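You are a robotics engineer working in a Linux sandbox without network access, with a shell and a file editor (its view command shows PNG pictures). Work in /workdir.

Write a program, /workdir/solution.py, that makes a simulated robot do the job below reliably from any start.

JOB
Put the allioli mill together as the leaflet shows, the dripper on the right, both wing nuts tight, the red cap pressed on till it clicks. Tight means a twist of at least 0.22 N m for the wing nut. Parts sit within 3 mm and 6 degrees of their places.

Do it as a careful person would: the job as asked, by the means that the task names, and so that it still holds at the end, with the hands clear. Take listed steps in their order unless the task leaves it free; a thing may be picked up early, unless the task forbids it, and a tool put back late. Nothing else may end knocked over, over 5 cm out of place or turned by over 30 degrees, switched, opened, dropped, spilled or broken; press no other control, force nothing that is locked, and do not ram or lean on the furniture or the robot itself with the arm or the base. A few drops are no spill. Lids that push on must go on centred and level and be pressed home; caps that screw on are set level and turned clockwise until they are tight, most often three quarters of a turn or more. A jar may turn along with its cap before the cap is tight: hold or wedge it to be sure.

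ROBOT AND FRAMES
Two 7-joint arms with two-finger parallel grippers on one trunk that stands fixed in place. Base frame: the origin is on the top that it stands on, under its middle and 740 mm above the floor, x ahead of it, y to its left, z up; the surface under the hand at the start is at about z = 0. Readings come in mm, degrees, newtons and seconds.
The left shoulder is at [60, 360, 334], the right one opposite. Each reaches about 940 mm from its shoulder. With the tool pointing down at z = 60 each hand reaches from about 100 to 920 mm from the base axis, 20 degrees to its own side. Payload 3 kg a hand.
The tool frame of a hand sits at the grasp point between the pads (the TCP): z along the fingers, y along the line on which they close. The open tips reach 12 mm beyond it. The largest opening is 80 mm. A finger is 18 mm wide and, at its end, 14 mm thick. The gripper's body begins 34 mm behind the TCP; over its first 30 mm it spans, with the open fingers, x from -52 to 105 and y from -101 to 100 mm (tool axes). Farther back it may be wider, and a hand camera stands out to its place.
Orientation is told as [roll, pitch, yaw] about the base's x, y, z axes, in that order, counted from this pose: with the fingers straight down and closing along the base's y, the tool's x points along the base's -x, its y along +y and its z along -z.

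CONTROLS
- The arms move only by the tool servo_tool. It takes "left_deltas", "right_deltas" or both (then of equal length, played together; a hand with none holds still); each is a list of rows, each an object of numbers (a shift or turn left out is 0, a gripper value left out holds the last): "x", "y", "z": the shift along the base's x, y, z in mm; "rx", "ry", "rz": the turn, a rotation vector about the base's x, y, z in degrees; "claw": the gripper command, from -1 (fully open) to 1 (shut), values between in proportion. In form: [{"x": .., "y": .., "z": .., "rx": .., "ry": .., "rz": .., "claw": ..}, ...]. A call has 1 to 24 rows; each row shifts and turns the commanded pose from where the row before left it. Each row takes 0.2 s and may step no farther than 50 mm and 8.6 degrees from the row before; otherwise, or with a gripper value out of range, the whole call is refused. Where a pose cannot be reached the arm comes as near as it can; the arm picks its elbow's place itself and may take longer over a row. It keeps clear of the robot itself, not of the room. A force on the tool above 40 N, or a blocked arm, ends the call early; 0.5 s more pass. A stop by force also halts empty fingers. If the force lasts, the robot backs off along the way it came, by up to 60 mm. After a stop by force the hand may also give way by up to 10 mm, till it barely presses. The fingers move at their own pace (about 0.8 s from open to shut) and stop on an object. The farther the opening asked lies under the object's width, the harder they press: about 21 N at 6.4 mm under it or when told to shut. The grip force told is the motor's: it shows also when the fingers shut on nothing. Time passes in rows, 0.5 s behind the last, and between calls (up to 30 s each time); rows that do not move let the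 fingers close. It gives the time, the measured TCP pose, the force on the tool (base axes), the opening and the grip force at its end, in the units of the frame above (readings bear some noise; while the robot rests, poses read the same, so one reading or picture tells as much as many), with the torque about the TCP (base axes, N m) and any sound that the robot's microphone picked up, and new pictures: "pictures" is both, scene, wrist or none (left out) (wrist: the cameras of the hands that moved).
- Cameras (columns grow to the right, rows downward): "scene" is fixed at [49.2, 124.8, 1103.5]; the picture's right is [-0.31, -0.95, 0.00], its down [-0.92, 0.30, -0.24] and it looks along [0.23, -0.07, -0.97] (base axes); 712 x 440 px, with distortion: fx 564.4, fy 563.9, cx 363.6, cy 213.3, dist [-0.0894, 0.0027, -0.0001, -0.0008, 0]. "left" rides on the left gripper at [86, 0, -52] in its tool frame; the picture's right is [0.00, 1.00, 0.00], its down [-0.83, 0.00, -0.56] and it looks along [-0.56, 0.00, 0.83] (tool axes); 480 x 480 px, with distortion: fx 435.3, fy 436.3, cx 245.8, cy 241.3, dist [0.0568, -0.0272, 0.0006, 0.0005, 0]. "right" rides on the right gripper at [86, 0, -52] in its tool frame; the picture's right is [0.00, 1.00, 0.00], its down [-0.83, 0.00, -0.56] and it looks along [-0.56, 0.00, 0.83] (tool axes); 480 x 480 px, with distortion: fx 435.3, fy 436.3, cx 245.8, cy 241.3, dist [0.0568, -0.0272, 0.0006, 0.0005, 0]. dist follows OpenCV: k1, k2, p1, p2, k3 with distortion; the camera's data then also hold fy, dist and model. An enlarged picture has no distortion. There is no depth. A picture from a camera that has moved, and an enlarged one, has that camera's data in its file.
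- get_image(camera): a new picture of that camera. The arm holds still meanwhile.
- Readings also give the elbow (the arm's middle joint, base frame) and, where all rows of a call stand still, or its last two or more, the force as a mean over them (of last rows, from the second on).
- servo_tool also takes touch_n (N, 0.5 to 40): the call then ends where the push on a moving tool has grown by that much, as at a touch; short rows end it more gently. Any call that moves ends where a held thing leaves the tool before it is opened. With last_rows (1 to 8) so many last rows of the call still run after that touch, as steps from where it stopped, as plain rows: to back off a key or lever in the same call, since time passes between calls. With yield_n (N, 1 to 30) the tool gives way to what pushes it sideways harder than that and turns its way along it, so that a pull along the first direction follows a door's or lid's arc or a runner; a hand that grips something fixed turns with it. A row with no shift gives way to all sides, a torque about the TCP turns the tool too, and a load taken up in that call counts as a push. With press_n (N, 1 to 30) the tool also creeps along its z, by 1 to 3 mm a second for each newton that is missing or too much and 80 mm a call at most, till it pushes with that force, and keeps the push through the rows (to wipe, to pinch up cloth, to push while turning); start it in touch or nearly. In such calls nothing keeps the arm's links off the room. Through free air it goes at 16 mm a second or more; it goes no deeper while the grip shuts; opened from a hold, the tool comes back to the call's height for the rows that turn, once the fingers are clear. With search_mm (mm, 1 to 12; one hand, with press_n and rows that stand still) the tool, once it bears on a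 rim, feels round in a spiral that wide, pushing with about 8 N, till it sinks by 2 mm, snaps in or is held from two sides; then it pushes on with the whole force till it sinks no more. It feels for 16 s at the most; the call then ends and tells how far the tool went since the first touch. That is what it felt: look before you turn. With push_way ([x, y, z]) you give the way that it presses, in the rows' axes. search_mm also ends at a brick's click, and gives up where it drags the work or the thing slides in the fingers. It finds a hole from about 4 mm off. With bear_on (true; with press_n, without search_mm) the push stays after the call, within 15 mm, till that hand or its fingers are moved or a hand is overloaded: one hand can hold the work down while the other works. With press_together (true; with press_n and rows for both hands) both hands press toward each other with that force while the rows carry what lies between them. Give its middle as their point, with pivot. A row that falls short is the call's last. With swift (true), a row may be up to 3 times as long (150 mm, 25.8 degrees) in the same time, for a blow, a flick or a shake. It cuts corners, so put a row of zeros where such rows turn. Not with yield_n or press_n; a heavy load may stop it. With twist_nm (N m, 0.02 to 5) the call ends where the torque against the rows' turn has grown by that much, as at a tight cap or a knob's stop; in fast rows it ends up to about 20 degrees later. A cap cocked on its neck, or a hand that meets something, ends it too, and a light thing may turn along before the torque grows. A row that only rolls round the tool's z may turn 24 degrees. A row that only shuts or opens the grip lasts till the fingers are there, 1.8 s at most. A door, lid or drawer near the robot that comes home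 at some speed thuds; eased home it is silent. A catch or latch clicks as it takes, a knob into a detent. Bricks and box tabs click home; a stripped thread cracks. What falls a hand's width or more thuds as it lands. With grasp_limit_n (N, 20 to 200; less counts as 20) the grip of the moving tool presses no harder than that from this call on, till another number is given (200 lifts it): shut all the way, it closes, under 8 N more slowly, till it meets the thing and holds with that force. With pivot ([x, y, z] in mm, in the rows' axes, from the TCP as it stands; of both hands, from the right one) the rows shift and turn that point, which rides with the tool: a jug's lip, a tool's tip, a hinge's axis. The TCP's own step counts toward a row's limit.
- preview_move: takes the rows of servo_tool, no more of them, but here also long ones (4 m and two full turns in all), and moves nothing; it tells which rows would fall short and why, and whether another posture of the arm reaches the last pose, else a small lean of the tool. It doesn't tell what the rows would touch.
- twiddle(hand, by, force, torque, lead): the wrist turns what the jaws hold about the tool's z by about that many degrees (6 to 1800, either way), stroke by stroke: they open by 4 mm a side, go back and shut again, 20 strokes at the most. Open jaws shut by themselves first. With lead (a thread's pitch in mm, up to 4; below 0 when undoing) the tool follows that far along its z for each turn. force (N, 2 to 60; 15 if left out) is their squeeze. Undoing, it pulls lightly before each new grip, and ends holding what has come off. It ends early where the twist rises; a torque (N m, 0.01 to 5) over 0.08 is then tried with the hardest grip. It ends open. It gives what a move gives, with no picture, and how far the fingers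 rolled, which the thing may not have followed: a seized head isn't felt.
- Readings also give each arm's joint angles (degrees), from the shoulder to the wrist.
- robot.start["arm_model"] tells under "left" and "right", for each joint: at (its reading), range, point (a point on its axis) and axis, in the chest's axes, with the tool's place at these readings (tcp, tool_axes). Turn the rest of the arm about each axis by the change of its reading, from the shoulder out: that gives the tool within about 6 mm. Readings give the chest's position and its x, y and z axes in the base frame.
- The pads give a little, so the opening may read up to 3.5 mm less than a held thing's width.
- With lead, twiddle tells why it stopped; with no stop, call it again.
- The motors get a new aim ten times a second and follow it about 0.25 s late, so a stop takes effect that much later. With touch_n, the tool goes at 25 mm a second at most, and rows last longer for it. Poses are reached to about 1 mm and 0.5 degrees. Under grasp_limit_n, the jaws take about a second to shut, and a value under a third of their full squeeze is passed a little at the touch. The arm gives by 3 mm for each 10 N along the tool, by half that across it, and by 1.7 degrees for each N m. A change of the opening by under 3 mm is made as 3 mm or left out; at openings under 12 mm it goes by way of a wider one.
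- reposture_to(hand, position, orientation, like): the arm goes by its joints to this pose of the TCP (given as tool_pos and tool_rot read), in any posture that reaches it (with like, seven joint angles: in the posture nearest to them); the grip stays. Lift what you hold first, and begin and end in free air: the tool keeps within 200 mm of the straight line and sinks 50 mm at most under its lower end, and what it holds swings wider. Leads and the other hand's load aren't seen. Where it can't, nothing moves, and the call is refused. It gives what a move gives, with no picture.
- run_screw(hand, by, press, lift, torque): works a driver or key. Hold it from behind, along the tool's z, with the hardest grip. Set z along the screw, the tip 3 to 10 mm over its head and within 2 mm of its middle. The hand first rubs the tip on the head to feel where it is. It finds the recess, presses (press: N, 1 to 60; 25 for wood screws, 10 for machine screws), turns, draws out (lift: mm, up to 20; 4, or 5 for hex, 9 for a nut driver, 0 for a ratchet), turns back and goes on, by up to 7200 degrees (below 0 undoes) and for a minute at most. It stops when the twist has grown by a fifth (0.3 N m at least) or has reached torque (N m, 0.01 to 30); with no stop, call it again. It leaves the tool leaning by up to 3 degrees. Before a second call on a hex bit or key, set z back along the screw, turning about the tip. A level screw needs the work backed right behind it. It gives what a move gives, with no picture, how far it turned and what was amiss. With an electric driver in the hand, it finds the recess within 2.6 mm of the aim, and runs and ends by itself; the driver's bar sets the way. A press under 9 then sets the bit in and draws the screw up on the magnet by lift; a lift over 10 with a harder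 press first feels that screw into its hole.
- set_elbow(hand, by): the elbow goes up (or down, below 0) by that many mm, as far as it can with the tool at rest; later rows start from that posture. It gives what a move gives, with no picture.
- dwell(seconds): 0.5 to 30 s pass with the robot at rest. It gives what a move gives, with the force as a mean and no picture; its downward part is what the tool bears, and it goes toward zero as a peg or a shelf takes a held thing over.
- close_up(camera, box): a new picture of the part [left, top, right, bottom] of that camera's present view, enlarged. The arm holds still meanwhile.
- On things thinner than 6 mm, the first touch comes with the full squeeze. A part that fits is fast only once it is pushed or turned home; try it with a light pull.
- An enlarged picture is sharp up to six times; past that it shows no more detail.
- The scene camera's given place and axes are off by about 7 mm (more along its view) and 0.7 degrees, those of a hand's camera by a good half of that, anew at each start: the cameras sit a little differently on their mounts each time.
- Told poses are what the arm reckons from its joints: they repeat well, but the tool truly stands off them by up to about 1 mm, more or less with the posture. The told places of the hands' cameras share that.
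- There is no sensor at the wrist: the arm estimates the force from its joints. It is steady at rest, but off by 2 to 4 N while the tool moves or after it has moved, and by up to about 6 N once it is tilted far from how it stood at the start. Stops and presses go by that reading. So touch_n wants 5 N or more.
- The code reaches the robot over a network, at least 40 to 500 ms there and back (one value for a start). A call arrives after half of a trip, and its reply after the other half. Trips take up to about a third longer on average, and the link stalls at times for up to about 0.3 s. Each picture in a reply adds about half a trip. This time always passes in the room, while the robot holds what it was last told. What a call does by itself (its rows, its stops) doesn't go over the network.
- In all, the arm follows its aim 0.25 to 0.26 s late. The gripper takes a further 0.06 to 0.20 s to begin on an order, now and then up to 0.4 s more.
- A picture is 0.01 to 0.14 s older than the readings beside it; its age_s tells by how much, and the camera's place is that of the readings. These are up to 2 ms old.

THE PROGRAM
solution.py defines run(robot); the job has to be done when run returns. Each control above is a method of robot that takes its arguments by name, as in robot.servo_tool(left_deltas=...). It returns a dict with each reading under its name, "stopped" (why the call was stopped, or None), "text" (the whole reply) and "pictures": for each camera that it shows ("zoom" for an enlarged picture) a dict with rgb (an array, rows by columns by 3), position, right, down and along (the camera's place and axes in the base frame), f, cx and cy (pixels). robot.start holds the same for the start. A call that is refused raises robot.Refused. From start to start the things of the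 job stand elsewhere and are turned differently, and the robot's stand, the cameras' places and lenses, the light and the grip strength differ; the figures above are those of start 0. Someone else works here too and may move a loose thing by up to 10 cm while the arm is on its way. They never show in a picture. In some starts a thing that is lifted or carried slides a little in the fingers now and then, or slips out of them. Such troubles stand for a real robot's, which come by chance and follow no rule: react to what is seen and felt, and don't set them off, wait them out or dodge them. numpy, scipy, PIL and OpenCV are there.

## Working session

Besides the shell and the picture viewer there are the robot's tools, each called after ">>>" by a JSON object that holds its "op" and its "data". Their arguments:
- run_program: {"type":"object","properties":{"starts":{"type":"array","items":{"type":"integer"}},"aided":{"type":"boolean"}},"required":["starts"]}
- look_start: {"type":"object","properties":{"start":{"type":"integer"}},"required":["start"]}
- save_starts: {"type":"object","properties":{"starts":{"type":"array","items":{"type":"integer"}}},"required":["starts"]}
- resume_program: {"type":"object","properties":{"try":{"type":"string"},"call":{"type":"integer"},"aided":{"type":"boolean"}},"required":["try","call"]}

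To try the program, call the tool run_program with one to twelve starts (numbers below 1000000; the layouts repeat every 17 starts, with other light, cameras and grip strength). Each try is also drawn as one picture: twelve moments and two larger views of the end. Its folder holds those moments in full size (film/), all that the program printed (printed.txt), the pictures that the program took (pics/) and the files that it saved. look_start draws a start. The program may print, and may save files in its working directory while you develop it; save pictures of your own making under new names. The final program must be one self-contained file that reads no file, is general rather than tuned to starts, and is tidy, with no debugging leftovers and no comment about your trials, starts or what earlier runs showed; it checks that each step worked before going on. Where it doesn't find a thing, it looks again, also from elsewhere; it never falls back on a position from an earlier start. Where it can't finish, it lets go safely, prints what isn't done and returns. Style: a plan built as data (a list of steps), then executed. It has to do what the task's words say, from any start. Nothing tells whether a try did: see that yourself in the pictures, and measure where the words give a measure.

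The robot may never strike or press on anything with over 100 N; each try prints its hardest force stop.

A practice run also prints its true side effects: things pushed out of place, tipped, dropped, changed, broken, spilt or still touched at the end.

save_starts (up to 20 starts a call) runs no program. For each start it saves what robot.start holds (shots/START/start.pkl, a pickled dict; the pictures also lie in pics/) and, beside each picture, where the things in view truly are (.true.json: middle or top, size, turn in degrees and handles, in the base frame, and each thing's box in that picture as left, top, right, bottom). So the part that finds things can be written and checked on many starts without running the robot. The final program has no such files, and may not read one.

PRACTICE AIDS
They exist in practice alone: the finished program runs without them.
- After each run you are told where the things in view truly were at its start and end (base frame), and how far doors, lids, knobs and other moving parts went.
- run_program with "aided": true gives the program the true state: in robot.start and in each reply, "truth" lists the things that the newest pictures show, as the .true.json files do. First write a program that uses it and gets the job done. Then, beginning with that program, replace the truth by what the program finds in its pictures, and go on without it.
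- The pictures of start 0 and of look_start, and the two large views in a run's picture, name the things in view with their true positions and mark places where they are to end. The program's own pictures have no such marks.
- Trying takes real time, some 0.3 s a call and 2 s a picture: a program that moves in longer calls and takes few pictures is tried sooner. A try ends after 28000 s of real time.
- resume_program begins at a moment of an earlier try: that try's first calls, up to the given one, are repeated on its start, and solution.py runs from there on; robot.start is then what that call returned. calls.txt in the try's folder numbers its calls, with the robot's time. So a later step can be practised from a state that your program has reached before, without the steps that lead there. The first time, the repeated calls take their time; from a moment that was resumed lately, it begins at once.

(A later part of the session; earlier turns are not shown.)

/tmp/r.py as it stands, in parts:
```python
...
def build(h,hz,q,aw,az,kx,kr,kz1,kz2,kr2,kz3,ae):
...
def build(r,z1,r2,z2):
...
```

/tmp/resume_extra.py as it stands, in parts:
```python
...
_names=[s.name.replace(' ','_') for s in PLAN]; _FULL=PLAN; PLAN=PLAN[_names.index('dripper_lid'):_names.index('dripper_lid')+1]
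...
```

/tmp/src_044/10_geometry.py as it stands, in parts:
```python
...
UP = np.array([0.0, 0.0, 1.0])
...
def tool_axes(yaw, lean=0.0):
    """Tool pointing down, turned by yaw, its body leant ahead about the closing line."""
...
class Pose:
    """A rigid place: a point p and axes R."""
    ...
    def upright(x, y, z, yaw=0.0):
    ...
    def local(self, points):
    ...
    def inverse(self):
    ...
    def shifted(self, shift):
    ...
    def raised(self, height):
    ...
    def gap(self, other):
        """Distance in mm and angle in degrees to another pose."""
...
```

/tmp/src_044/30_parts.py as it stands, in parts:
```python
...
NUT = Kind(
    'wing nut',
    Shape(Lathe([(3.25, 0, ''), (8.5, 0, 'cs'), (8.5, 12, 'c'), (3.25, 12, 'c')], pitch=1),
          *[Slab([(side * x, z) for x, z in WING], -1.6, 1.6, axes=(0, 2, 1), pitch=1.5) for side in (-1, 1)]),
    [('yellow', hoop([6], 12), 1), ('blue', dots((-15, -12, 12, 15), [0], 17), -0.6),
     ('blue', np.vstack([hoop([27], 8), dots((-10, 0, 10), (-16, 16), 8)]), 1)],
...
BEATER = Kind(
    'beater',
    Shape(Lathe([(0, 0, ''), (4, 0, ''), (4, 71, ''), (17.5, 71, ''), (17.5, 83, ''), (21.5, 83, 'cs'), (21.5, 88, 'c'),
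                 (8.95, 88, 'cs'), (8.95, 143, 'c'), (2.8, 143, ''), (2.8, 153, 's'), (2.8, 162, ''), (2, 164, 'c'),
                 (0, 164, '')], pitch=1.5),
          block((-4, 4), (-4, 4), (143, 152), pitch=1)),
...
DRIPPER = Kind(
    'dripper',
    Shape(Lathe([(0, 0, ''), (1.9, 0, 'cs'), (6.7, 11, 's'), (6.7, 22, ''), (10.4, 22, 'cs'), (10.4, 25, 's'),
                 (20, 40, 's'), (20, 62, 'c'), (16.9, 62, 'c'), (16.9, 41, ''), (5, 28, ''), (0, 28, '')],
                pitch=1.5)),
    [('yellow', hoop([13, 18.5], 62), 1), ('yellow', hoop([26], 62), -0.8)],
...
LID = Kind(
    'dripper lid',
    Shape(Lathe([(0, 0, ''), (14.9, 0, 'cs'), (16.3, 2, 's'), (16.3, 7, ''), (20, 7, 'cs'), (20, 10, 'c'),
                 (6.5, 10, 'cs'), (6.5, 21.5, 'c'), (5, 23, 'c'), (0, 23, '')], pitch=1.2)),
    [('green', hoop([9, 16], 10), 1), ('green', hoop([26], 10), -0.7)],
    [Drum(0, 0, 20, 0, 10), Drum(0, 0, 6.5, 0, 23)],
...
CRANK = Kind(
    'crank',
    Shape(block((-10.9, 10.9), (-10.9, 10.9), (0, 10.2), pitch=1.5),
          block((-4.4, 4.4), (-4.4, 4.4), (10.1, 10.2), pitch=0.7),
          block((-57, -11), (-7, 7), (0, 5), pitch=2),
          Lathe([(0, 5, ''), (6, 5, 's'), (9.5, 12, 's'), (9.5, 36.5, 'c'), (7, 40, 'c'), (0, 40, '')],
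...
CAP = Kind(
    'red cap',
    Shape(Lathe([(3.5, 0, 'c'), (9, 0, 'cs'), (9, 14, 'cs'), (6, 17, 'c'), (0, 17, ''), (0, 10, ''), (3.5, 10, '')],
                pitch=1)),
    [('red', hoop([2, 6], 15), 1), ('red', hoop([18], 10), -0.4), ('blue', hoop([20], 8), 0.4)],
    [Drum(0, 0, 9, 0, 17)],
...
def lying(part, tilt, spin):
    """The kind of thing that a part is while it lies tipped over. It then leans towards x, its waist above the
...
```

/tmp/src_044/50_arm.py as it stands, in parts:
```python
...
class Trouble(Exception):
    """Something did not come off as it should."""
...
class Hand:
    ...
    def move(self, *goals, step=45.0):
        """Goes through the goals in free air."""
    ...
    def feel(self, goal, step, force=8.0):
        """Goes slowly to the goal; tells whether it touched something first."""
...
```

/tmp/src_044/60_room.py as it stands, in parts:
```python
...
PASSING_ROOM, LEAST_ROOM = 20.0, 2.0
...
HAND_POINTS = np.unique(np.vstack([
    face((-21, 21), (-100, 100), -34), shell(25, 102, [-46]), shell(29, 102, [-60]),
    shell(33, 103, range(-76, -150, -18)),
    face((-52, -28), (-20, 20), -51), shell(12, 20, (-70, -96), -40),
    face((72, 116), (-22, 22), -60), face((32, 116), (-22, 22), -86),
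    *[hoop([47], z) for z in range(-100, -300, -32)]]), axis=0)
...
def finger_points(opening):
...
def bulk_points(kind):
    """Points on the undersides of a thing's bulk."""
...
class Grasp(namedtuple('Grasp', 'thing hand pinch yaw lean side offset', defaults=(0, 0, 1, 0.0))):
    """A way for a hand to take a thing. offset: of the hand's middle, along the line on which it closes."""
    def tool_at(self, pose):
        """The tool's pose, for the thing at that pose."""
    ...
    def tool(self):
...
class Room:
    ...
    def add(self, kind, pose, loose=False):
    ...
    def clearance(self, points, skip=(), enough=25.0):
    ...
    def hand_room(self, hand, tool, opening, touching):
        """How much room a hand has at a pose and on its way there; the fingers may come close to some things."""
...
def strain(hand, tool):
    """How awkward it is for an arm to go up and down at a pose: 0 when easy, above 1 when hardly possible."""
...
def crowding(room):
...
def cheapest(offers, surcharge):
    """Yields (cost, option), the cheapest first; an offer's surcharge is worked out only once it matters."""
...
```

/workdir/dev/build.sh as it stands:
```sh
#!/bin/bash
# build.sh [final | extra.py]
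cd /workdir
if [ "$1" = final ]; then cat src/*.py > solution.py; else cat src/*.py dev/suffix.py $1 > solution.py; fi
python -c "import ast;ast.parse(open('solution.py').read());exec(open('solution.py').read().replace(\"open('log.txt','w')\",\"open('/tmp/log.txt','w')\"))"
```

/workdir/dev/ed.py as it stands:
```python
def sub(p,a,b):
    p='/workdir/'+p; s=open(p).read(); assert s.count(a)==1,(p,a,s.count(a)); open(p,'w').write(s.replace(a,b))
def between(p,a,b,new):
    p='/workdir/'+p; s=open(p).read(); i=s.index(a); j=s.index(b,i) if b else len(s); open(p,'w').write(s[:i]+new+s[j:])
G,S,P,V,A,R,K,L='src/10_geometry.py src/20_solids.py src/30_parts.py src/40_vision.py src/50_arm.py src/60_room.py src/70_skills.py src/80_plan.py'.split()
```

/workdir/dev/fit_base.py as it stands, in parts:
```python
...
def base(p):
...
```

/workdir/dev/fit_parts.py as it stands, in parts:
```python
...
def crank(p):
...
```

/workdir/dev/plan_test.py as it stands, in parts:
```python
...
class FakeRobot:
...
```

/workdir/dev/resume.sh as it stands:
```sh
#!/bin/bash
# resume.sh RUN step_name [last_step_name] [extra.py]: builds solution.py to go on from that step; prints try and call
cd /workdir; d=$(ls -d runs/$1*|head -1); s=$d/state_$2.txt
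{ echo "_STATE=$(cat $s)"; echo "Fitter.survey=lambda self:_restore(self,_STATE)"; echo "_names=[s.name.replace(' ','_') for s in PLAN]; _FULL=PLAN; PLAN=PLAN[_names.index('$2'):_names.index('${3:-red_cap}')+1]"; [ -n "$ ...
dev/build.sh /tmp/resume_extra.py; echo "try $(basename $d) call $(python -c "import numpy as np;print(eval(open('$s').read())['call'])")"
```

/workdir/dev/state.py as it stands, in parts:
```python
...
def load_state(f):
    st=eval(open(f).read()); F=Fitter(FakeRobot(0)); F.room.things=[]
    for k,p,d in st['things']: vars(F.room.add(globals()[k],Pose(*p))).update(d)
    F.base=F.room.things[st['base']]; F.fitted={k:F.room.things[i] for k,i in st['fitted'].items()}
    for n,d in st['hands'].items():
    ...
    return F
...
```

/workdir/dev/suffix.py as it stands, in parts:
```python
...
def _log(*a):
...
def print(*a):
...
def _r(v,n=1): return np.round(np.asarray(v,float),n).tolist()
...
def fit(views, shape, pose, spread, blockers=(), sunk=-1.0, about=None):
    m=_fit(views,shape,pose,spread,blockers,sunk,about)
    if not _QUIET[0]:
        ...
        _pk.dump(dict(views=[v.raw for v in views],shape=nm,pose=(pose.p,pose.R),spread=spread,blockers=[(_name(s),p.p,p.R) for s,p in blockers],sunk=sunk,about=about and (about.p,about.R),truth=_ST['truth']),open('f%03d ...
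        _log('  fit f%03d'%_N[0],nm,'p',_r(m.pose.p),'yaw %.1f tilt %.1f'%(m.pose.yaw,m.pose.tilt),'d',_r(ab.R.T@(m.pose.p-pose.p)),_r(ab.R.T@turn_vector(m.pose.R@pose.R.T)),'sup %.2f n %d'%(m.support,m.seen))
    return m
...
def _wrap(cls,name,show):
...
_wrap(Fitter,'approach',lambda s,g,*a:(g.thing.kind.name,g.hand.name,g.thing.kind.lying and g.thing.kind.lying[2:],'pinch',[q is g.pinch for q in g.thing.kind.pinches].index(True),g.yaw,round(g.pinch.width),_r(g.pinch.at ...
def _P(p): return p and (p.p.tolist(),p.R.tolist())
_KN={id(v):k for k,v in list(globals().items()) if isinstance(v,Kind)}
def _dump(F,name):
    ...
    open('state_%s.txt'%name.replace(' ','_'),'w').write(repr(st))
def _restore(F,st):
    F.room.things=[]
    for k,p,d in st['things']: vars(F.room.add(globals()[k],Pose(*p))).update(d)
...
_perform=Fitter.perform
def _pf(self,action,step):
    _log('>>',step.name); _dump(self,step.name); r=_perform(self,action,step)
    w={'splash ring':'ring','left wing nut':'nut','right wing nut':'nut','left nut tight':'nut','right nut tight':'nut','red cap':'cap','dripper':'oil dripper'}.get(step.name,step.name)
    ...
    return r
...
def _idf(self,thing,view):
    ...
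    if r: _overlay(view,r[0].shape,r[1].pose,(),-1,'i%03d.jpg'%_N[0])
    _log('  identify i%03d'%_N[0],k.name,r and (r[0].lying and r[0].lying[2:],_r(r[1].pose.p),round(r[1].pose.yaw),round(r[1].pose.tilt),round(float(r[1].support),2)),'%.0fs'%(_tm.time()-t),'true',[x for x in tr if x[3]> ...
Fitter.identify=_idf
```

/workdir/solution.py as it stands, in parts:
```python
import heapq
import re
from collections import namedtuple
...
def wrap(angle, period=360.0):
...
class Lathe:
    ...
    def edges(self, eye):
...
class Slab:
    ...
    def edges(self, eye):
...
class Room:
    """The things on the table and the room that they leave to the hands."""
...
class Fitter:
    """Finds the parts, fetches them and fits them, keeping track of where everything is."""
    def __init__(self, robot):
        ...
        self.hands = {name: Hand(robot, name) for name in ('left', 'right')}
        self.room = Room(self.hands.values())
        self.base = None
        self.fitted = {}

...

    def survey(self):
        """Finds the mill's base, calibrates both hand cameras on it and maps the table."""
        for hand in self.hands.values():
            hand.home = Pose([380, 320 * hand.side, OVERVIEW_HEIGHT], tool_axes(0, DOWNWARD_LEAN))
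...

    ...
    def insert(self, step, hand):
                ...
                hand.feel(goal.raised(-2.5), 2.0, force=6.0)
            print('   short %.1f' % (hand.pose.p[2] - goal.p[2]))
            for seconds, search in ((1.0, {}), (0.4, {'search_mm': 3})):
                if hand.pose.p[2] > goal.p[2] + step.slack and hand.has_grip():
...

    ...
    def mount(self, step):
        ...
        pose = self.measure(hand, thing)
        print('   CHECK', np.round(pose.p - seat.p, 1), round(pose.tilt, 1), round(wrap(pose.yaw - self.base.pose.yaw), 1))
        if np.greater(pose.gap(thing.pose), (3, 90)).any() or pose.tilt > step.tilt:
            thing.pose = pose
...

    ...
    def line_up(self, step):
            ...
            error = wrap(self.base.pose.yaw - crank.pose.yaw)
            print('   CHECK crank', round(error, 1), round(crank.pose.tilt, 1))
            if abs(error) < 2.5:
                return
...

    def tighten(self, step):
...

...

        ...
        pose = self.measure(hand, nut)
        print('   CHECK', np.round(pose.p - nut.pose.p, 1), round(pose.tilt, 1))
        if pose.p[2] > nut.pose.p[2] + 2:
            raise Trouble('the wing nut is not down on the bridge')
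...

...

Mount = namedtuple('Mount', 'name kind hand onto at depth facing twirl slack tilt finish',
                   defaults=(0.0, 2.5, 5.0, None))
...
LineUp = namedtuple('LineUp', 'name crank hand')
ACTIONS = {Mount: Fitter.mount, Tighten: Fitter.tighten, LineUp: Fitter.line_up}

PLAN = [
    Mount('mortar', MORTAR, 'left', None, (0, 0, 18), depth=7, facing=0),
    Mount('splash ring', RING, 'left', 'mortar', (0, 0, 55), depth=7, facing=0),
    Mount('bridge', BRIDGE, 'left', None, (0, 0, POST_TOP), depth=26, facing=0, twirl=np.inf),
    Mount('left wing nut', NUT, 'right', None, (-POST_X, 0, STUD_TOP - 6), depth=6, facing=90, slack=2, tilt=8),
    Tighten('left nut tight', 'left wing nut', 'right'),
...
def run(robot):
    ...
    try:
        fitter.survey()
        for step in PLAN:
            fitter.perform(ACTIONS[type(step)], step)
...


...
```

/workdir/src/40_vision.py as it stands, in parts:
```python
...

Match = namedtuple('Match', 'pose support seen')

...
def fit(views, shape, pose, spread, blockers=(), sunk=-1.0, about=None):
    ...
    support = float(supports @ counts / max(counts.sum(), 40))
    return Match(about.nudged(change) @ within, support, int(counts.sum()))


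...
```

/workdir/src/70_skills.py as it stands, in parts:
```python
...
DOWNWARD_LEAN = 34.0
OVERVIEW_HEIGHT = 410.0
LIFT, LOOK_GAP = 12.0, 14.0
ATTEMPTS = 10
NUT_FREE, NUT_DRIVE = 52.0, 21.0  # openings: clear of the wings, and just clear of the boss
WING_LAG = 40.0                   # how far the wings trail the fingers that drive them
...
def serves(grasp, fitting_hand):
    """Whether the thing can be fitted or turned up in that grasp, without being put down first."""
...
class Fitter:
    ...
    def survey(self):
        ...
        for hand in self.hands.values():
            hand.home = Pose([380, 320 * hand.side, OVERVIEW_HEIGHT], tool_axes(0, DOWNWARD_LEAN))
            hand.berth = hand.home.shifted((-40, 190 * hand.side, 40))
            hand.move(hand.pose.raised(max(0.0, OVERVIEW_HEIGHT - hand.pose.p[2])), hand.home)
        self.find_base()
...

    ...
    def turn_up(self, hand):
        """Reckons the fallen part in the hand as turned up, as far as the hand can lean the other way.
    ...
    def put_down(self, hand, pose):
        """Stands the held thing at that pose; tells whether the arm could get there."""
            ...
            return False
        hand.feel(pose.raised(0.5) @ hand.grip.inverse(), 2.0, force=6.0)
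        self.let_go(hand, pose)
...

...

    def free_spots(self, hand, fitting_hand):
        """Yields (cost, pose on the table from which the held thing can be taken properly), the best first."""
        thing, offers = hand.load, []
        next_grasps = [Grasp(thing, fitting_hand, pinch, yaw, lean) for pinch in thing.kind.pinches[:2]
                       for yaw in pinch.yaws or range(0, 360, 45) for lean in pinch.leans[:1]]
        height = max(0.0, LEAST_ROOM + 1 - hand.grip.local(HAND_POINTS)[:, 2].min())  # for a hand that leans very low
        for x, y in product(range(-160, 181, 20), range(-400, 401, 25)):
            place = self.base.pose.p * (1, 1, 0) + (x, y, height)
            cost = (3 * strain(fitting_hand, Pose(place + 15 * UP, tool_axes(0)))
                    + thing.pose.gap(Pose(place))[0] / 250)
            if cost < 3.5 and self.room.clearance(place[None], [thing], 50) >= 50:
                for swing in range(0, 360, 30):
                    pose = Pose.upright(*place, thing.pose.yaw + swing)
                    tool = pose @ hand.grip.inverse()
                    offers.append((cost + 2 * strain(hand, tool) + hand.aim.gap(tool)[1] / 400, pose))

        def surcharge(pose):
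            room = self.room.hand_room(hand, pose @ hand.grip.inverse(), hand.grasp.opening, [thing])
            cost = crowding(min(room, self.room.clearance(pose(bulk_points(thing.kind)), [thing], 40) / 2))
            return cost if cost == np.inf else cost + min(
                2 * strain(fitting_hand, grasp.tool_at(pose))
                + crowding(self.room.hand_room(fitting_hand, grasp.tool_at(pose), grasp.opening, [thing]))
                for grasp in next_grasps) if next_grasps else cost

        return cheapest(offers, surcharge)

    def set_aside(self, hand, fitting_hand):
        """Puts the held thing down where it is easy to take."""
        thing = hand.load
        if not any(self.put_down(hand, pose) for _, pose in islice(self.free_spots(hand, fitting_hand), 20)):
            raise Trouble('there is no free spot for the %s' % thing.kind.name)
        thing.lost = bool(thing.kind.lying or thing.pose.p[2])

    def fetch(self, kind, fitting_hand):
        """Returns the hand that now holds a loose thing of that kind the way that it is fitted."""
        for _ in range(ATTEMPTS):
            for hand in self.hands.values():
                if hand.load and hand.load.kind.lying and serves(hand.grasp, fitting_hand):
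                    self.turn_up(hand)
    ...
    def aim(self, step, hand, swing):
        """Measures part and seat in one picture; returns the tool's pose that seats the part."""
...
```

```bash
cd /workdir && sed -n 1,40p dev/plan_test.py; cat > /tmp/chain.py <<'E'
import sys
exec(open('/workdir/dev/state.py').read())
F=load_state('/workdir/runs/050_start206/state_dripper_lid.txt')
h=F.hands['right']
for part in (NUT,LID,CAP,CRANK,DRIPPER,BEATER):
  for att in part.falls.attitudes:
    for pi,lean in ((0,-20),(0,-35),(1,42),(1,55)):
        k=lying(part,*att); t=F.room.add(k,Pose.upright(484,-399,0,-116 if pi==0 else 0),loose=True)
        p=k.pinches[pi]; g=Grasp(t,h,p,list(p.yaws)[0],lean); tool=g.tool
        room=F.room.hand_room(h,tool,g.opening,[t])
        if room<LEAST_ROOM: F.room.things.remove(t); continue
        h.load,h.grasp,h.grip=t,g,tool.inverse()@t.pose; h.pose=h.aim=tool.raised(12)
        F.turn_up(h)
        sp=[] if serves(h.grasp,h) else list(islice(F.free_spots(h,h),1))
        print(part.name,att,lean,'room %.1f'%room,'->',t.kind.lying and t.kind.lying[2:],h.grasp.lean,'direct' if serves(h.grasp,h) else [(round(c,1),np.round(q.p).tolist()) for c,q in sp],'low %.1f'%h.grip.local(HAND_POINTS)[:,2].min(),'fing %.1f'%h.grip.local(finger_points(g.opening))[:,2].min(),flush=True)
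        h.load=None; F.room.things.remove(t)
E
python /tmp/chain.py
```

```text
exec(open('/workdir/dev/lib.py').read())
import json
class FakeRobot:
    Refused=KeyError
    def __init__(s,n): s.start=pickle.load(open(f'/workdir/shots/{n}/start.pkl','rb'))
def layout(n):
    th={}
    for f in glob.glob(f'/workdir/shots/{n}/pics/*.true.json'):
        for t in json.load(open(f))['things']: th[(t['name'],tuple(t['centre']))]=t
    F=Fitter(FakeRobot(n)); F.base=F.room.add(BASE,Pose.upright(300,100 if n in(0,11) else 0,0,-90))
    for t in th.values():
        k=BRIDGE_REST if t['name']=='bridge rest' else TRUE[t['name']]; F.room.add(k,true_pose(t),bool(k.pinches))
    return F
def desc(F,th,h):
    c,g=next(F.grasps(th,h),(None,None))
    if not g: return 99,'NONE'
    return c,'%s%s%d/%d%s(%.1f r%.0f)'%('' if serves(g,h) else '*',g.hand.name[0],th.kind.pinches.index(g.pinch),g.lean,'R' if g.offset else '',c,F.room.hand_room(g.hand,g.tool,g.opening,[th]))
if __name__=='__main__':
  for n in map(int,sys.argv[1:]) if sys.argv[1:] else range(17):
    F=layout(n); F0=layout(n); out=[]
    for step in PLAN:
        if type(step) is not Mount: continue
        c=[t for t in F.room.all(step.kind) if t.loose]
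        if not c: continue
        th=c[0]; h=F.hands[step.hand]; c,d=desc(F,th,h)
        if c>2 and step.hand=='right':
            c0,d0=desc(F0,F0.room.things[F.room.things.index(th)],F0.hands[step.hand])
            if c0<c-0.5: d+='<early '+d0+'>'
        if c>1.2 or 'early' in d: out.append(step.kind.name.split()[-1][:4]+':'+d)
        under=F.fitted[step.onto] if step.onto in F.fitted else F.base
        th.pose=Pose(under.pose(step.at),F.base.pose.R); th.loose=False; F.fitted[step.name]=th
    print(n,' '.join(out))
wing nut (90, 72) -20 room 11.5 -> (28, 72) 42 [(np.float64(0.3), [481.0, -400.0, 0.0])] low 23.2 fing 5.2
wing nut (90, 72) 42 room 15.1 -> (28, 72) -20 [(np.float64(0.3), [481.0, -400.0, 0.0])] low 37.4 fing 6.3
wing nut (90, 72) 55 room 4.1 -> (15, 72) -20 [(np.float64(0.3), [481.0, -400.0, 0.0])] low 34.7 fing 3.7
wing nut (90, 90) -20 room 11.5 -> (28, 90) 42 [(np.float64(0.3), [481.0, -400.0, 0.0])] low 23.2 fing 5.2
wing nut (90, 90) 42 room 15.1 -> (28, 90) -20 [(np.float64(0.3), [481.0, -400.0, 0.0])] low 37.4 fing 6.4
wing nut (90, 90) 55 room 4.1 -> (15, 90) -20 [(np.float64(0.3), [481.0, -400.0, 0.0])] low 34.7 fing 3.7
wing nut (90, 108) -20 room 11.5 -> (28, 108) 42 [(np.float64(0.3), [481.0, -400.0, 0.0])] low 23.2 fing 5.2
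wing nut (90, 108) 42 room 15.1 -> (28, 108) -20 [(np.float64(0.3), [481.0, -400.0, 0.0])] low 37.4 fing 6.3
wing nut (90, 108) 55 room 4.1 -> (15, 108) -20 [(np.float64(0.3), [481.0, -400.0, 0.0])] low 34.7 fing 3.7
wing nut (125, 90) -20 room 11.5 -> (90, 90) 15 [(np.float64(3.1), [401.0, -150.0, 0.0])] low 44.7 fing 3.4
wing nut (125, 90) 42 room 15.1 -> (90, 90) 7 [(np.float64(1.7), [481.0, -400.0, 0.0])] low 49.5 fing 5.3
wing nut (125, 90) 55 room 4.1 -> (90, 90) 20 [(np.float64(1.1), [481.0, -400.0, 0.0])] low 42.8 fing 3.6
wing nut (180, 90) -20 room 11.5 -> (125, 90) 35 [] low 22.8 fing -4.2
wing nut (180, 90) 42 room 15.1 -> (125, 90) -13 [(np.float64(9.7), [181.0, 150.0, 0.0])] low 39.9 fing -2.2
wing nut (180, 90) 55 room 4.1 -> (125, 90) 0 [(np.float64(1.7), [481.0, -400.0, 0.0])] low 45.3 fing -0.7
dripper lid (140, 0) -20 room 11.5 -> (78, 0) 42 [] low 24.0 fing 6.0
dripper lid (140, 0) 42 room 11.4 -> (78, 0) -20 [(np.float64(9.6), [181.0, 150.0, 0.0])] low 38.2 fing 7.1
dripper lid (140, 0) 55 room 4.1 -> (65, 0) -20 [(np.float64(9.7), [181.0, 150.0, 0.0])] low 36.3 fing 5.2
dripper lid (180, 0) -20 room 11.5 -> (140, 0) 20 [(np.float64(4.7), [401.0, -150.0, 0.0])] low 40.7 fing 1.5
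dripper lid (180, 0) 42 room 14.5 -> (140, 0) 2 [(np.float64(1.6), [481.0, -400.0, 0.0])] low 50.1 fing 4.5
dripper lid (180, 0) 55 room 4.1 -> (140, 0) 15 [(np.float64(1.4), [481.0, -400.0, 0.0])] low 43.9 fing 2.6
red cap (90, 0) -20 room 11.5 -> (28, 0) 42 [(np.float64(0.2), [481.0, -400.0, 0.0])] low 19.7 fing 1.7
red cap (90, 0) 42 room 20.9 -> (28, 0) -20 [(np.float64(0.3), [481.0, -400.0, 0.0])] low 33.9 fing 2.8
red cap (90, 0) 55 room 4.1 -> (15, 0) -20 [(np.float64(0.3), [481.0, -400.0, 0.0])] low 30.9 fing -0.2
red cap (180, 0) -20 room 11.5 -> (118, 0) 42 [] low 17.4 fing -0.6
red cap (180, 0) 42 room 20.9 -> (118, 0) -20 [(np.float64(9.7), [181.0, 150.0, 0.0])] low 31.6 fing 0.5
red cap (180, 0) 55 room 4.1 -> (105, 0) -20 [(np.float64(9.5), [181.0, 150.0, 0.0])] low 29.1 fing -1.9
crank (90, 90) -20 room 11.5 -> (28, 90) 42 [(np.float64(3.0), [481.0, -400.0, 0.0])] low 35.6 fing 17.5
crank (90, 90) 42 room 20.9 -> (28, 90) -20 [(np.float64(1.8), [481.0, -400.0, 0.0])] low 49.8 fing 18.7
crank (90, 90) 55 room 4.1 -> (15, 90) -20 [(np.float64(1.7), [481.0, -400.0, 0.0])] low 48.3 fing 17.2
crank (90, -90) -20 room 11.5 -> (28, -90) 42 [(np.float64(3.0), [481.0, -400.0, 0.0])] low 35.6 fing 17.5
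crank (90, -90) 42 room 20.9 -> (28, -90) -20 [(np.float64(1.8), [481.0, -400.0, 0.0])] low 49.8 fing 18.7
crank (90, -90) 55 room 4.1 -> (15, -90) -20 [(np.float64(1.7), [481.0, -400.0, 0.0])] low 48.3 fing 17.2
crank (153, 0) -20 room 5.2 -> (91, 0) 42 [(np.float64(1.3), [481.0, -400.0, 0.0])] low 16.7 fing 25.7
crank (153, 0) 42 room 5.9 -> (91, 0) -20 [(np.float64(1.2), [481.0, -400.0, 0.0])] low 29.1 fing 26.8
crank (153, 0) 55 room 4.1 -> (90, 0) -8 [(np.float64(0.9), [481.0, -400.0, 0.0])] low 34.5 fing 27.9
dripper (66, 0) -20 room 6.8 -> None 46 direct low 49.0 fing 36.2
dripper (66, 0) -35 room 5.2 -> None 31 direct low 67.9 fing 36.1
dripper (66, 0) 42 room 5.2 -> None -24 direct low 58.6 fing 36.4
dripper (66, 0) 55 room 6.2 -> None -11 direct low 80.4 fing 37.5
dripper (90, 0) -20 room 11.5 -> None 70 direct low 19.6 fing 38.4
dripper (90, 0) -35 room 2.6 -> None 55 direct low 37.7 fing 36.7
dripper (90, 0) 42 room 11.9 -> None -48 direct low 4.9 fing 36.3
dripper (90, 0) 55 room 6.7 -> None -35 direct low 33.6 fing 36.0
dripper (180, 0) 55 room 4.1 -> (105, 0) -20 [(np.float64(9.4), [181.0, 150.0, 0.0])] low 40.5 fing 9.5
beater (80, 90) -20 room 11.5 -> None 60 direct low 105.5 fing 111.2
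beater (80, 90) -35 room 6.5 -> None 45 direct low 124.3 fing 110.2
beater (103, 90) -20 room 11.5 -> None 83 direct low 78.8 fing 113.8
beater (103, 90) 42 room 12.1 -> None -61 direct low 51.5 fing 110.2
beater (103, 90) 55 room 4.1 -> None -48 direct low 77.9 fing 109.2
```

```bash
cd /workdir && cat > /tmp/chain2.py <<'E'
exec(open('/workdir/dev/state.py').read())
F=load_state('/workdir/runs/050_start206/state_dripper_lid.txt')
h=F.hands['right']
k=lying(LID,140,0); t=F.room.add(k,Pose.upright(484,-399,0,-116),loose=True)
p=k.pinches[0]; g=Grasp(t,h,p,list(p.yaws)[0],-20); tool=g.tool
h.load,h.grasp,h.grip=t,g,tool.inverse()@t.pose; h.pose=h.aim=tool.raised(12)
F.turn_up(h)
for sw in range(0,360,60):
    pose=Pose.upright(484,-399,0,sw); tl=pose@h.grip.inverse()
    print(sw,'now',round(F.room.hand_room(h,tl,56,[t]),1),round(strain(h,tl),1),'bulk',F.room.clearance(pose(bulk_points(t.kind)),[t],40),[(q.leans,list(q.yaws),round(F.room.hand_room(h,Grasp(t,h,q,q.yaws[0],q.leans[0]).tool_at(pose),56,[t]),1),round(strain(h,Grasp(t,h,q,q.yaws[0],q.leans[0]).tool_at(pose)),1)) for q in t.kind.pinches[:2]])
print(t.kind.pinches[0], t.pose.p)
E
python /tmp/chain2.py
```

```text
0 now -22.7 2.1 bulk 29.43351634620612 [((-20, -35), [180], np.float64(16.1), 0.7), ((42, 55), [0], np.float64(15.2), 0.0)]
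60 now 18.6 1.3 bulk 33.48267447611127 [((-20, -35), [180], np.float64(-23.6), 1.3), ((42, 55), [0], np.float64(-24.0), 0.0)]
120 now 24.0 0.0 bulk 37.378455028922716 [((-20, -35), [180], np.float64(-22.6), 0.0), ((42, 55), [0], np.float64(-23.2), 0.0)]
180 now 17.2 0.0 bulk 32.88549123536872 [((-20, -35), [180], np.float64(-18.0), 0.0), ((42, 55), [0], np.float64(-23.8), np.float64(2.0))]
240 now -22.6 0.0 bulk 29.32810029558754 [((-20, -35), [180], np.float64(5.1), 0.0), ((42, 55), [0], np.float64(16.7), 1.3)]
300 now -22.3 0.0 bulk 40 [((-20, -35), [180], 25.0, 0.0), ((42, 55), [0], np.float64(23.0), 0.0)]
Pinch(height=np.float64(19.87481955090275), floor=1.5, width=40, margin=8, yaws=[180], at=(0, 0), rim=0.0, slant=0.0, rake=0.0, leans=(-20, -35), give=20) [ 484. -399.    0.]
```

```bash
cd /workdir && python - <<'E'
exec(open('dev/ed.py').read())
sub(K,"hand.feel(pose.raised(0.5) @ hand.grip.inverse(), 2.0, force=6.0)","hand.feel(pose @ hand.grip.inverse(), 2.0, force=6.0)")
between(K,"    def free_spots(self","    def fetch(self",'''    def free_spots(self, hand, fitting_hand):
        """Yields (cost, pose on the table from which the held thing can be taken properly), the best first.
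        Where the hand reaches lower than the thing, that pose is a little above the table."""
        thing, offers = hand.load, []
        lowest = hand.grip.local(np.vstack([HAND_POINTS, finger_points(hand.opening)]))[:, 2].min()
        next_grasps = [Grasp(thing, fitting_hand, pinch, yaw, lean) for pinch in thing.kind.pinches[:2]
                       for yaw in pinch.yaws or range(0, 360, 45) for lean in pinch.leans[:1]]
        for x, y in product(range(-160, 221, 20), range(-400, 401, 25)):
            place = self.base.pose.p * (1, 1, 0) + (x, y, max(0.0, LEAST_ROOM + 0.5 - lowest))
            cost = (3 * strain(fitting_hand, Pose(place + 15 * UP, tool_axes(0)))
                    + thing.pose.gap(Pose(place))[0] / 250)
            if cost < 5 and self.room.clearance(place[None], [thing], 50) >= 50:
                for swing in range(0, 360, 30):
                    pose = Pose.upright(*place, thing.pose.yaw + swing)
                    tool = pose @ hand.grip.inverse()
                    offers.append((cost + 2 * strain(hand, tool) + hand.aim.gap(tool)[1] / 400, pose))

        def retaking(grasp, pose):
            tool = grasp.tool_at(pose)
            room = self.room.hand_room(fitting_hand, tool, grasp.opening, [thing])
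            return min(8.0, 2 * strain(fitting_hand, tool) + crowding(room))

        def surcharge(pose):
            room = self.room.hand_room(hand, pose @ hand.grip.inverse(), hand.grasp.opening, [thing])
            cost = crowding(min(room, self.room.clearance(pose(bulk_points(thing.kind)), [thing], 40) / 2))
            return cost if cost == np.inf else cost + min((retaking(grasp, pose) for grasp in next_grasps), default=0)

        return cheapest(offers, surcharge)

    def set_aside(self, hand, fitting_hand):
        """Puts the held thing down where it is easy to take. One that may topple there has to be found anew."""
        thing = hand.load
        if not any(self.put_down(hand, pose) for _, pose in islice(self.free_spots(hand, fitting_hand), 20)):
            raise Trouble('there is no free spot for the %s' % thing.kind.name)
        thing.lost = bool(thing.kind.lying or thing.pose.p[2] > 3)
        thing.pose = thing.pose.raised(-thing.pose.p[2])

''')
E
time python /tmp/chain.py | sed 's/np.float64//'
```

```text
wing nut (90, 72) -20 room 11.5 -> (28, 72) 42 [((0.3), [501.0, -400.0, 0.0])] low 23.2 fing 5.2
wing nut (90, 72) 42 room 15.1 -> (28, 72) -20 [((0.3), [501.0, -400.0, 0.0])] low 37.4 fing 6.3
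wing nut (90, 72) 55 room 4.1 -> (15, 72) -20 [((0.3), [481.0, -400.0, 0.0])] low 34.7 fing 3.7
wing nut (90, 90) -20 room 11.5 -> (28, 90) 42 [((0.3), [501.0, -400.0, 0.0])] low 23.2 fing 5.2
wing nut (90, 90) 42 room 15.1 -> (28, 90) -20 [((0.3), [481.0, -400.0, 0.0])] low 37.4 fing 6.4
wing nut (90, 90) 55 room 4.1 -> (15, 90) -20 [((0.3), [481.0, -400.0, 0.0])] low 34.7 fing 3.7
wing nut (90, 108) -20 room 11.5 -> (28, 108) 42 [((0.3), [501.0, -400.0, 0.0])] low 23.2 fing 5.2
wing nut (90, 108) 42 room 15.1 -> (28, 108) -20 [((0.3), [501.0, -400.0, 0.0])] low 37.4 fing 6.3
wing nut (90, 108) 55 room 4.1 -> (15, 108) -20 [((0.3), [481.0, -400.0, 0.0])] low 34.7 fing 3.7
wing nut (125, 90) -20 room 11.5 -> (90, 90) 15 [((0.4), [521.0, -400.0, 0.0])] low 44.7 fing 3.4
wing nut (125, 90) 42 room 15.1 -> (90, 90) 7 [((0.2), [501.0, -400.0, 0.0])] low 49.5 fing 5.3
wing nut (125, 90) 55 room 4.1 -> (90, 90) 20 [((0.2), [501.0, -400.0, 0.0])] low 42.8 fing 3.6
wing nut (180, 90) -20 room 11.5 -> (125, 90) 35 [((1.6), [521.0, -375.0, 7.0])] low 22.8 fing -4.2
wing nut (180, 90) 42 room 15.1 -> (125, 90) -13 [((0.9), [521.0, -400.0, 5.0])] low 39.9 fing -2.2
wing nut (180, 90) 55 room 4.1 -> (125, 90) 0 [((0.3), [521.0, -400.0, 3.0])] low 45.3 fing -0.7
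dripper lid (140, 0) -20 room 11.5 -> (78, 0) 42 [((1.9), [521.0, -375.0, 0.0])] low 24.0 fing 6.0
dripper lid (140, 0) 42 room 11.4 -> (78, 0) -20 [((1.4), [521.0, -400.0, 0.0])] low 38.2 fing 7.1
dripper lid (140, 0) 55 room 4.1 -> (65, 0) -20 [((1.4), [521.0, -400.0, 0.0])] low 36.3 fing 5.2
dripper lid (180, 0) -20 room 11.5 -> (140, 0) 20 [((0.9), [521.0, -400.0, 1.0])] low 40.7 fing 1.5
dripper lid (180, 0) 42 room 14.5 -> (140, 0) 2 [((0.2), [521.0, -400.0, 0.0])] low 50.1 fing 4.5
dripper lid (180, 0) 55 room 4.1 -> (140, 0) 15 [((0.2), [521.0, -400.0, 0.0])] low 43.9 fing 2.6
red cap (90, 0) -20 room 11.5 -> (28, 0) 42 [((0.2), [481.0, -400.0, 1.0])] low 19.7 fing 1.7
red cap (90, 0) 42 room 20.9 -> (28, 0) -20 [((0.3), [501.0, -400.0, 0.0])] low 33.9 fing 2.8
red cap (90, 0) 55 room 4.1 -> (15, 0) -20 [((0.3), [481.0, -400.0, 3.0])] low 30.9 fing -0.2
red cap (180, 0) -20 room 11.5 -> (118, 0) 42 [((1.9), [521.0, -375.0, 3.0])] low 17.4 fing -0.6
red cap (180, 0) 42 room 20.9 -> (118, 0) -20 [((1.5), [521.0, -375.0, 2.0])] low 31.6 fing 0.5
red cap (180, 0) 55 room 4.1 -> (105, 0) -20 [((1.4), [521.0, -375.0, 4.0])] low 29.1 fing -1.9
crank (90, 90) -20 room 11.5 -> (28, 90) 42 [((0.4), [521.0, -400.0, 0.0])] low 35.6 fing 17.5
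crank (90, 90) 42 room 20.9 -> (28, 90) -20 [((1.0), [501.0, -400.0, 0.0])] low 49.8 fing 18.7
crank (90, 90) 55 room 4.1 -> (15, 90) -20 [((1.0), [501.0, -400.0, 0.0])] low 48.3 fing 17.2
crank (90, -90) -20 room 11.5 -> (28, -90) 42 [((0.4), [521.0, -400.0, 0.0])] low 35.6 fing 17.5
crank (90, -90) 42 room 20.9 -> (28, -90) -20 [((0.8), [521.0, -350.0, 0.0])] low 49.8 fing 18.7
crank (90, -90) 55 room 4.1 -> (15, -90) -20 [((0.8), [521.0, -350.0, 0.0])] low 48.3 fing 17.2
crank (153, 0) -20 room 5.2 -> (91, 0) 42 [((0.6), [521.0, -400.0, 0.0])] low 16.7 fing 25.7
crank (153, 0) 42 room 5.9 -> (91, 0) -20 [((0.7), [501.0, -400.0, 0.0])] low 29.1 fing 26.8
crank (153, 0) 55 room 4.1 -> (90, 0) -8 [((0.3), [521.0, -400.0, 0.0])] low 34.5 fing 27.9
dripper (66, 0) -20 room 6.8 -> None 46 direct low 49.0 fing 36.2
dripper (66, 0) -35 room 5.2 -> None 31 direct low 67.9 fing 36.1
dripper (66, 0) 42 room 5.2 -> None -24 direct low 58.6 fing 36.4
dripper (66, 0) 55 room 6.2 -> None -11 direct low 80.4 fing 37.5
dripper (90, 0) -20 room 11.5 -> None 70 direct low 19.6 fing 38.4
dripper (90, 0) -35 room 2.6 -> None 55 direct low 37.7 fing 36.7
dripper (90, 0) 42 room 11.9 -> None -48 direct low 4.9 fing 36.3
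dripper (90, 0) 55 room 6.7 -> None -35 direct low 33.6 fing 36.0
dripper (180, 0) 55 room 4.1 -> (105, 0) -20 [((1.4), [521.0, -375.0, 0.0])] low 40.5 fing 9.5
beater (80, 90) -20 room 11.5 -> None 60 direct low 105.5 fing 111.2
beater (80, 90) -35 room 6.5 -> None 45 direct low 124.3 fing 110.2
beater (103, 90) -20 room 11.5 -> None 83 direct low 78.8 fing 113.8
beater (103, 90) 42 room 12.1 -> None -61 direct low 51.5 fing 110.2
beater (103, 90) 55 room 4.1 -> None -48 direct low 77.9 fing 109.2
real	0m21.247s
user	0m21.329s
sys	0m0.095s
```

View /workdir/runs/044_start240/film.png

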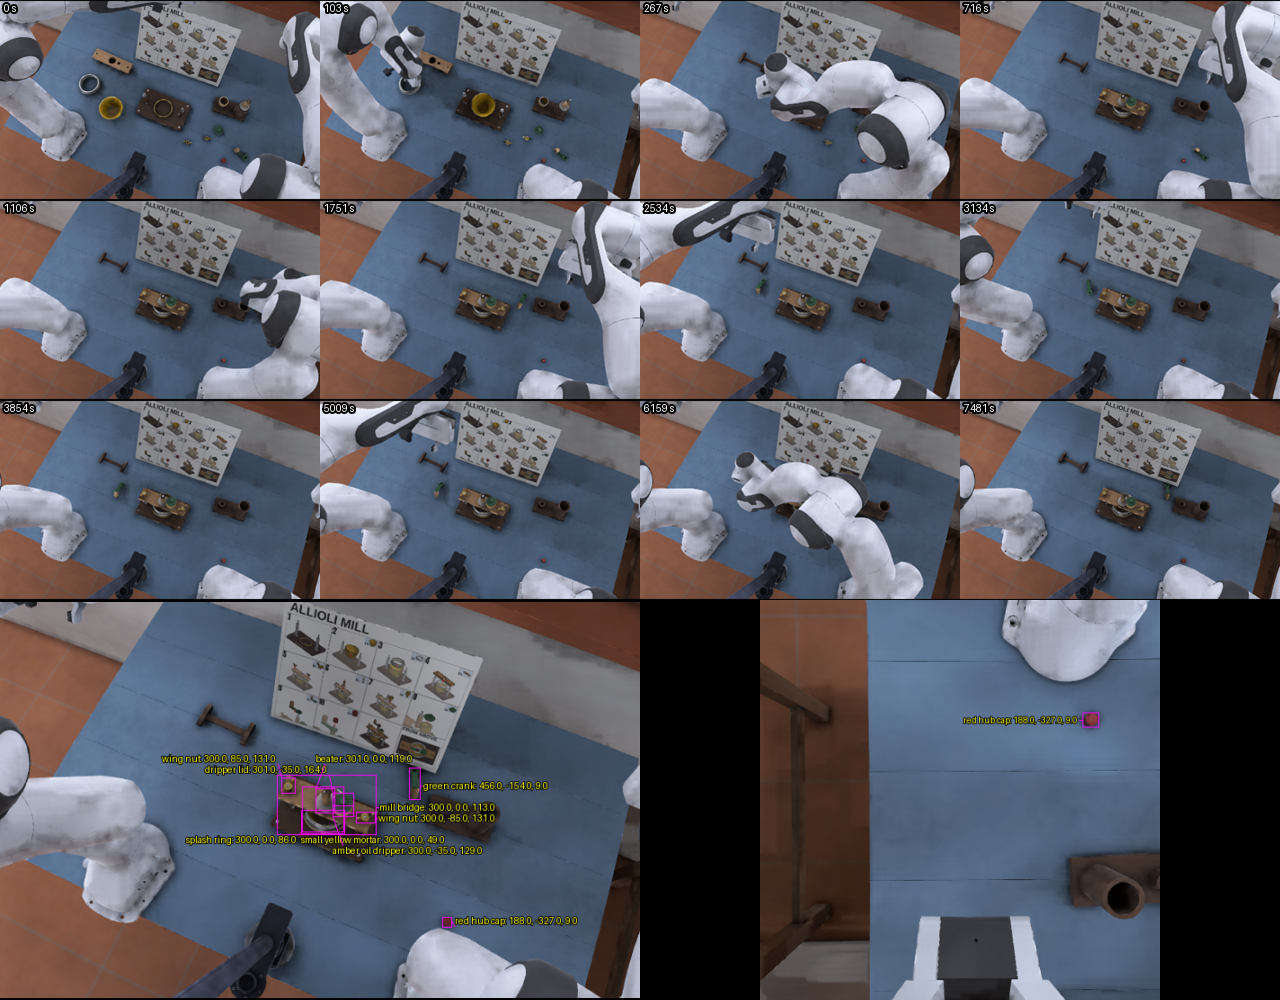

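```bash
cd /workdir && python - <<'E'
exec(open('dev/ed.py').read())
sub(K,"""            print('   short %.1f' % (hand.pose.p[2] - goal.p[2]))
""","")
sub(K,"""        print('   CHECK', np.round(pose.p - seat.p, 1), round(pose.tilt, 1), round(wrap(pose.yaw - self.base.pose.yaw), 1))
""","")
sub(K,"""            print('   CHECK crank', round(error, 1), round(crank.pose.tilt, 1))
""","")
sub(K,"""        print('   CHECK', np.round(pose.p - nut.pose.p, 1), round(pose.tilt, 1))
""","")
sub(K,'''    def survey(self):
        """Finds the mill's base, calibrates both hand cameras on it and maps the table."""
''','''    def survey(self, step):
        """Finds the mill's base, calibrates both hand cameras on it and maps the table."""
        self.room = Room(self.hands.values())
''')
sub(K,"""        self.room = Room(self.hands.values())
        self.base = None
""","""        self.room = self.base = None
""")
sub(L,"""Mount = namedtuple(""","""Survey = namedtuple('Survey', 'name')
Mount = namedtuple(""")
sub(L,"ACTIONS = {Mount:","ACTIONS = {Survey: Fitter.survey, Mount:")
sub(L,"""PLAN = [
""","""PLAN = [
    Survey('finding the parts'),
""")
sub(L,"""        fitter.survey()
""","")
sub(G,"import heapq\n",'''"""Puts the allioli mill together in the leaflet's order.

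Each part is described by its shape and colours. The hand cameras, calibrated on the mill's base, find the parts by
colour and then lay these shapes on the pictures' edges. A part is measured again in the fingers above its seat,
lowered by touch and checked in place. One that has moved or slipped out is searched for, stood up and fetched anew.
The steps are listed in PLAN at the end. Lengths are in mm, angles in degrees, forces in newtons.
"""
import heapq
''')
sub('dev/suffix.py',"""    _log('>>',step.name); _dump(self,step.name); r=_perform(self,action,step)""","""    _log('>>',step.name); self.base and _dump(self,step.name); r=_perform(self,action,step)""")
sub('dev/suffix.py',"""def _restore(F,st):
    F.room.things=[]""","""def _restore(F,st):
    F.room=Room(F.hands.values()); F.room.things=[]""")
sub('dev/suffix.py',"def _P(p):","_wrap(Fitter,'measure',lambda s,p,h,t:('CHECK',t.kind.name,_r(p.p-t.pose.p),round(p.tilt,1),round(wrap(p.yaw-s.base.pose.yaw),1)))\ndef _P(p):")
open('dev/resume.sh','w').write('''#!/bin/bash
# resume.sh RUN step_name [last_step_name] [extra.py]: builds solution.py to go on from that step; prints try and call
cd /workdir; d=$(ls -d runs/$1*|head -1); s=$d/state_$2.txt
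{ echo "_STATE=$(cat $s)"; echo "Fitter.survey=lambda self:_restore(self,_STATE)"; echo "ACTIONS[Survey]=lambda self,step:self.survey()"; echo "_names=[s.name.replace(' ','_') for s in PLAN]; _FULL=PLAN; PLAN=PLAN[:1]+PLAN[_names.index('$2'):_names.index('${3:-red_cap}')+1]"; [ -n "$4" ] && cat $4; } > /tmp/resume_extra.py
dev/build.sh /tmp/resume_extra.py; echo "try $(basename $d) call $(python -c "import numpy as np;print(eval(open('$s').read())['call'])")"
''')
sub('dev/state.py',"F=Fitter(FakeRobot(0)); F.room.things=[]","F=Fitter(FakeRobot(0)); F.room=Room(F.hands.values()); F.room.things=[]")
sub('dev/plan_test.py',"F=Fitter(FakeRobot(n)); F.base=","F=Fitter(FakeRobot(n)); F.room=Room(F.hands.values()); F.base=")
E
dev/build.sh final; awk 'length>120{print FILENAME": "FNR}' src/*.py; python -m pyflakes solution.py 2>&1 | head; python - <<'E'
import ast,re,collections
s=open('/workdir/solution.py').read(); t=ast.parse(s)
words=collections.Counter(re.findall(r'[A-Za-z_]\w*',s))
names=set()
for n in ast.walk(t):
    if isinstance(n,(ast.FunctionDef,ast.ClassDef)): names.add(n.name)
    if isinstance(n,ast.Name) and isinstance(n.ctx,ast.Store): names.add(n.id)
    if isinstance(n,ast.Attribute) and isinstance(n.ctx,ast.Store): names.add(n.attr)
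    if isinstance(n,ast.arg): names.add(n.arg)
print([n for n in names if words[n]<2])
loads={n.attr for n in ast.walk(t) if isinstance(n,ast.Attribute) and isinstance(n.ctx,ast.Load)}
print('attrs never read',{n.attr for n in ast.walk(t) if isinstance(n,ast.Attribute) and isinstance(n.ctx,ast.Store)}-loads)
print('fields never read',[f for m in re.findall(r"namedtuple\('\w+', '([\w ]+)'",s) for f in m.split() if f not in loads])
E
grep -n "print(" solution.py
```

```text
src/30_parts.py: 32
python3.13: No module named pyflakes
['__matmul__', '__call__']
attrs never read {'__doc__'}
fields never read ['spin', 'seen']
1755:                print('%s: %s' % (step.name, mishap))
1782:                    print(mishap)
1834:        print(mishap)
1836:    print('Not done: ' + ', '.join(step.name for step in left_to_do) if left_to_do else 'The mill is put together.')
```

```bash
cd /workdir && python - <<'E'
exec(open('dev/ed.py').read())
sub(K,"""        self.room = self.base = None
        self.fitted = {}
""","""        self.room = self.base = None
        self.fitted = {}
        for hand in self.hands.values():
            hand.home = Pose([380, 320 * hand.side, OVERVIEW_HEIGHT], tool_axes(0, DOWNWARD_LEAN))
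            hand.berth = hand.home.shifted((-40, 190 * hand.side, 40))
""")
sub(K,"""            hand.home = Pose([380, 320 * hand.side, OVERVIEW_HEIGHT], tool_axes(0, DOWNWARD_LEAN))
            hand.berth = hand.home.shifted((-40, 190 * hand.side, 40))
            hand.move(hand.pose.raised""","""            hand.move(hand.pose.raised""")
sub(V,"'pose support seen'","'pose support'")
sub(V,"support, int(counts.sum()))","support)")
sub('dev/suffix.py',"'sup %.2f n %d'%(m.support,m.seen)","'sup %.2f'%m.support")
E
sed -n 28,36p src/30_parts.py; grep -n "seen" dev/*.py | head -5
```

```text
rake: how far a finger may shove it to the hand's middle;
leans: of the hand, at which the thing can be fitted or turned up (at others it can only be moved);
give: how much less than the width the opening may read."""
Falls = namedtuple('Falls', 'waist width attitudes')
Falls.__doc__ = """Where and how wide a fallen part is pinched, and the (tilt, turn about itself) in which it may lie."""
Lying = namedtuple('Lying', 'part pose tilt spin')
Kind = namedtuple('Kind', 'name shape tints bulk period pinches rest sunk guesses count falls lying mark',
                  defaults=((), 0.0, -1.0, (0,), 1, None, None, None))
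Kind.__doc__ = """What a sort of thing looks like and how it is held.
dev/test_seek.py:19:            if all(m.pose.gap(p)[0]>=14 for p in tr): print('FALSE',f[-16:-4],kind.name,m.pose.p.round(),round(m.support,2),m.seen,[p.p.round() for p in tr])
```

```bash
cd /workdir && python - <<'E'
exec(open('dev/ed.py').read())
sub(P,'''"""Where and how wide a fallen part is pinched, and the (tilt, turn about itself) in which it may lie."""''','''"""Where and how wide a fallen part is pinched, and each (tilt, spin) in which it may lie."""''')
sub(K,"ATTEMPTS = 10\n","ATTEMPTS, REGRASPS = 10, 6\n")
sub(K,'''the way that it is fitted."""
        for _ in range(ATTEMPTS):''','''the way that it is fitted."""
        for _ in range(REGRASPS):''')
E
awk 'length>120{print FILENAME": "FNR}' src/*.py; dev/build.sh; rm -rf /tmp/src_052; cp -r src /tmp/src_052
```

```text
(no output)
```

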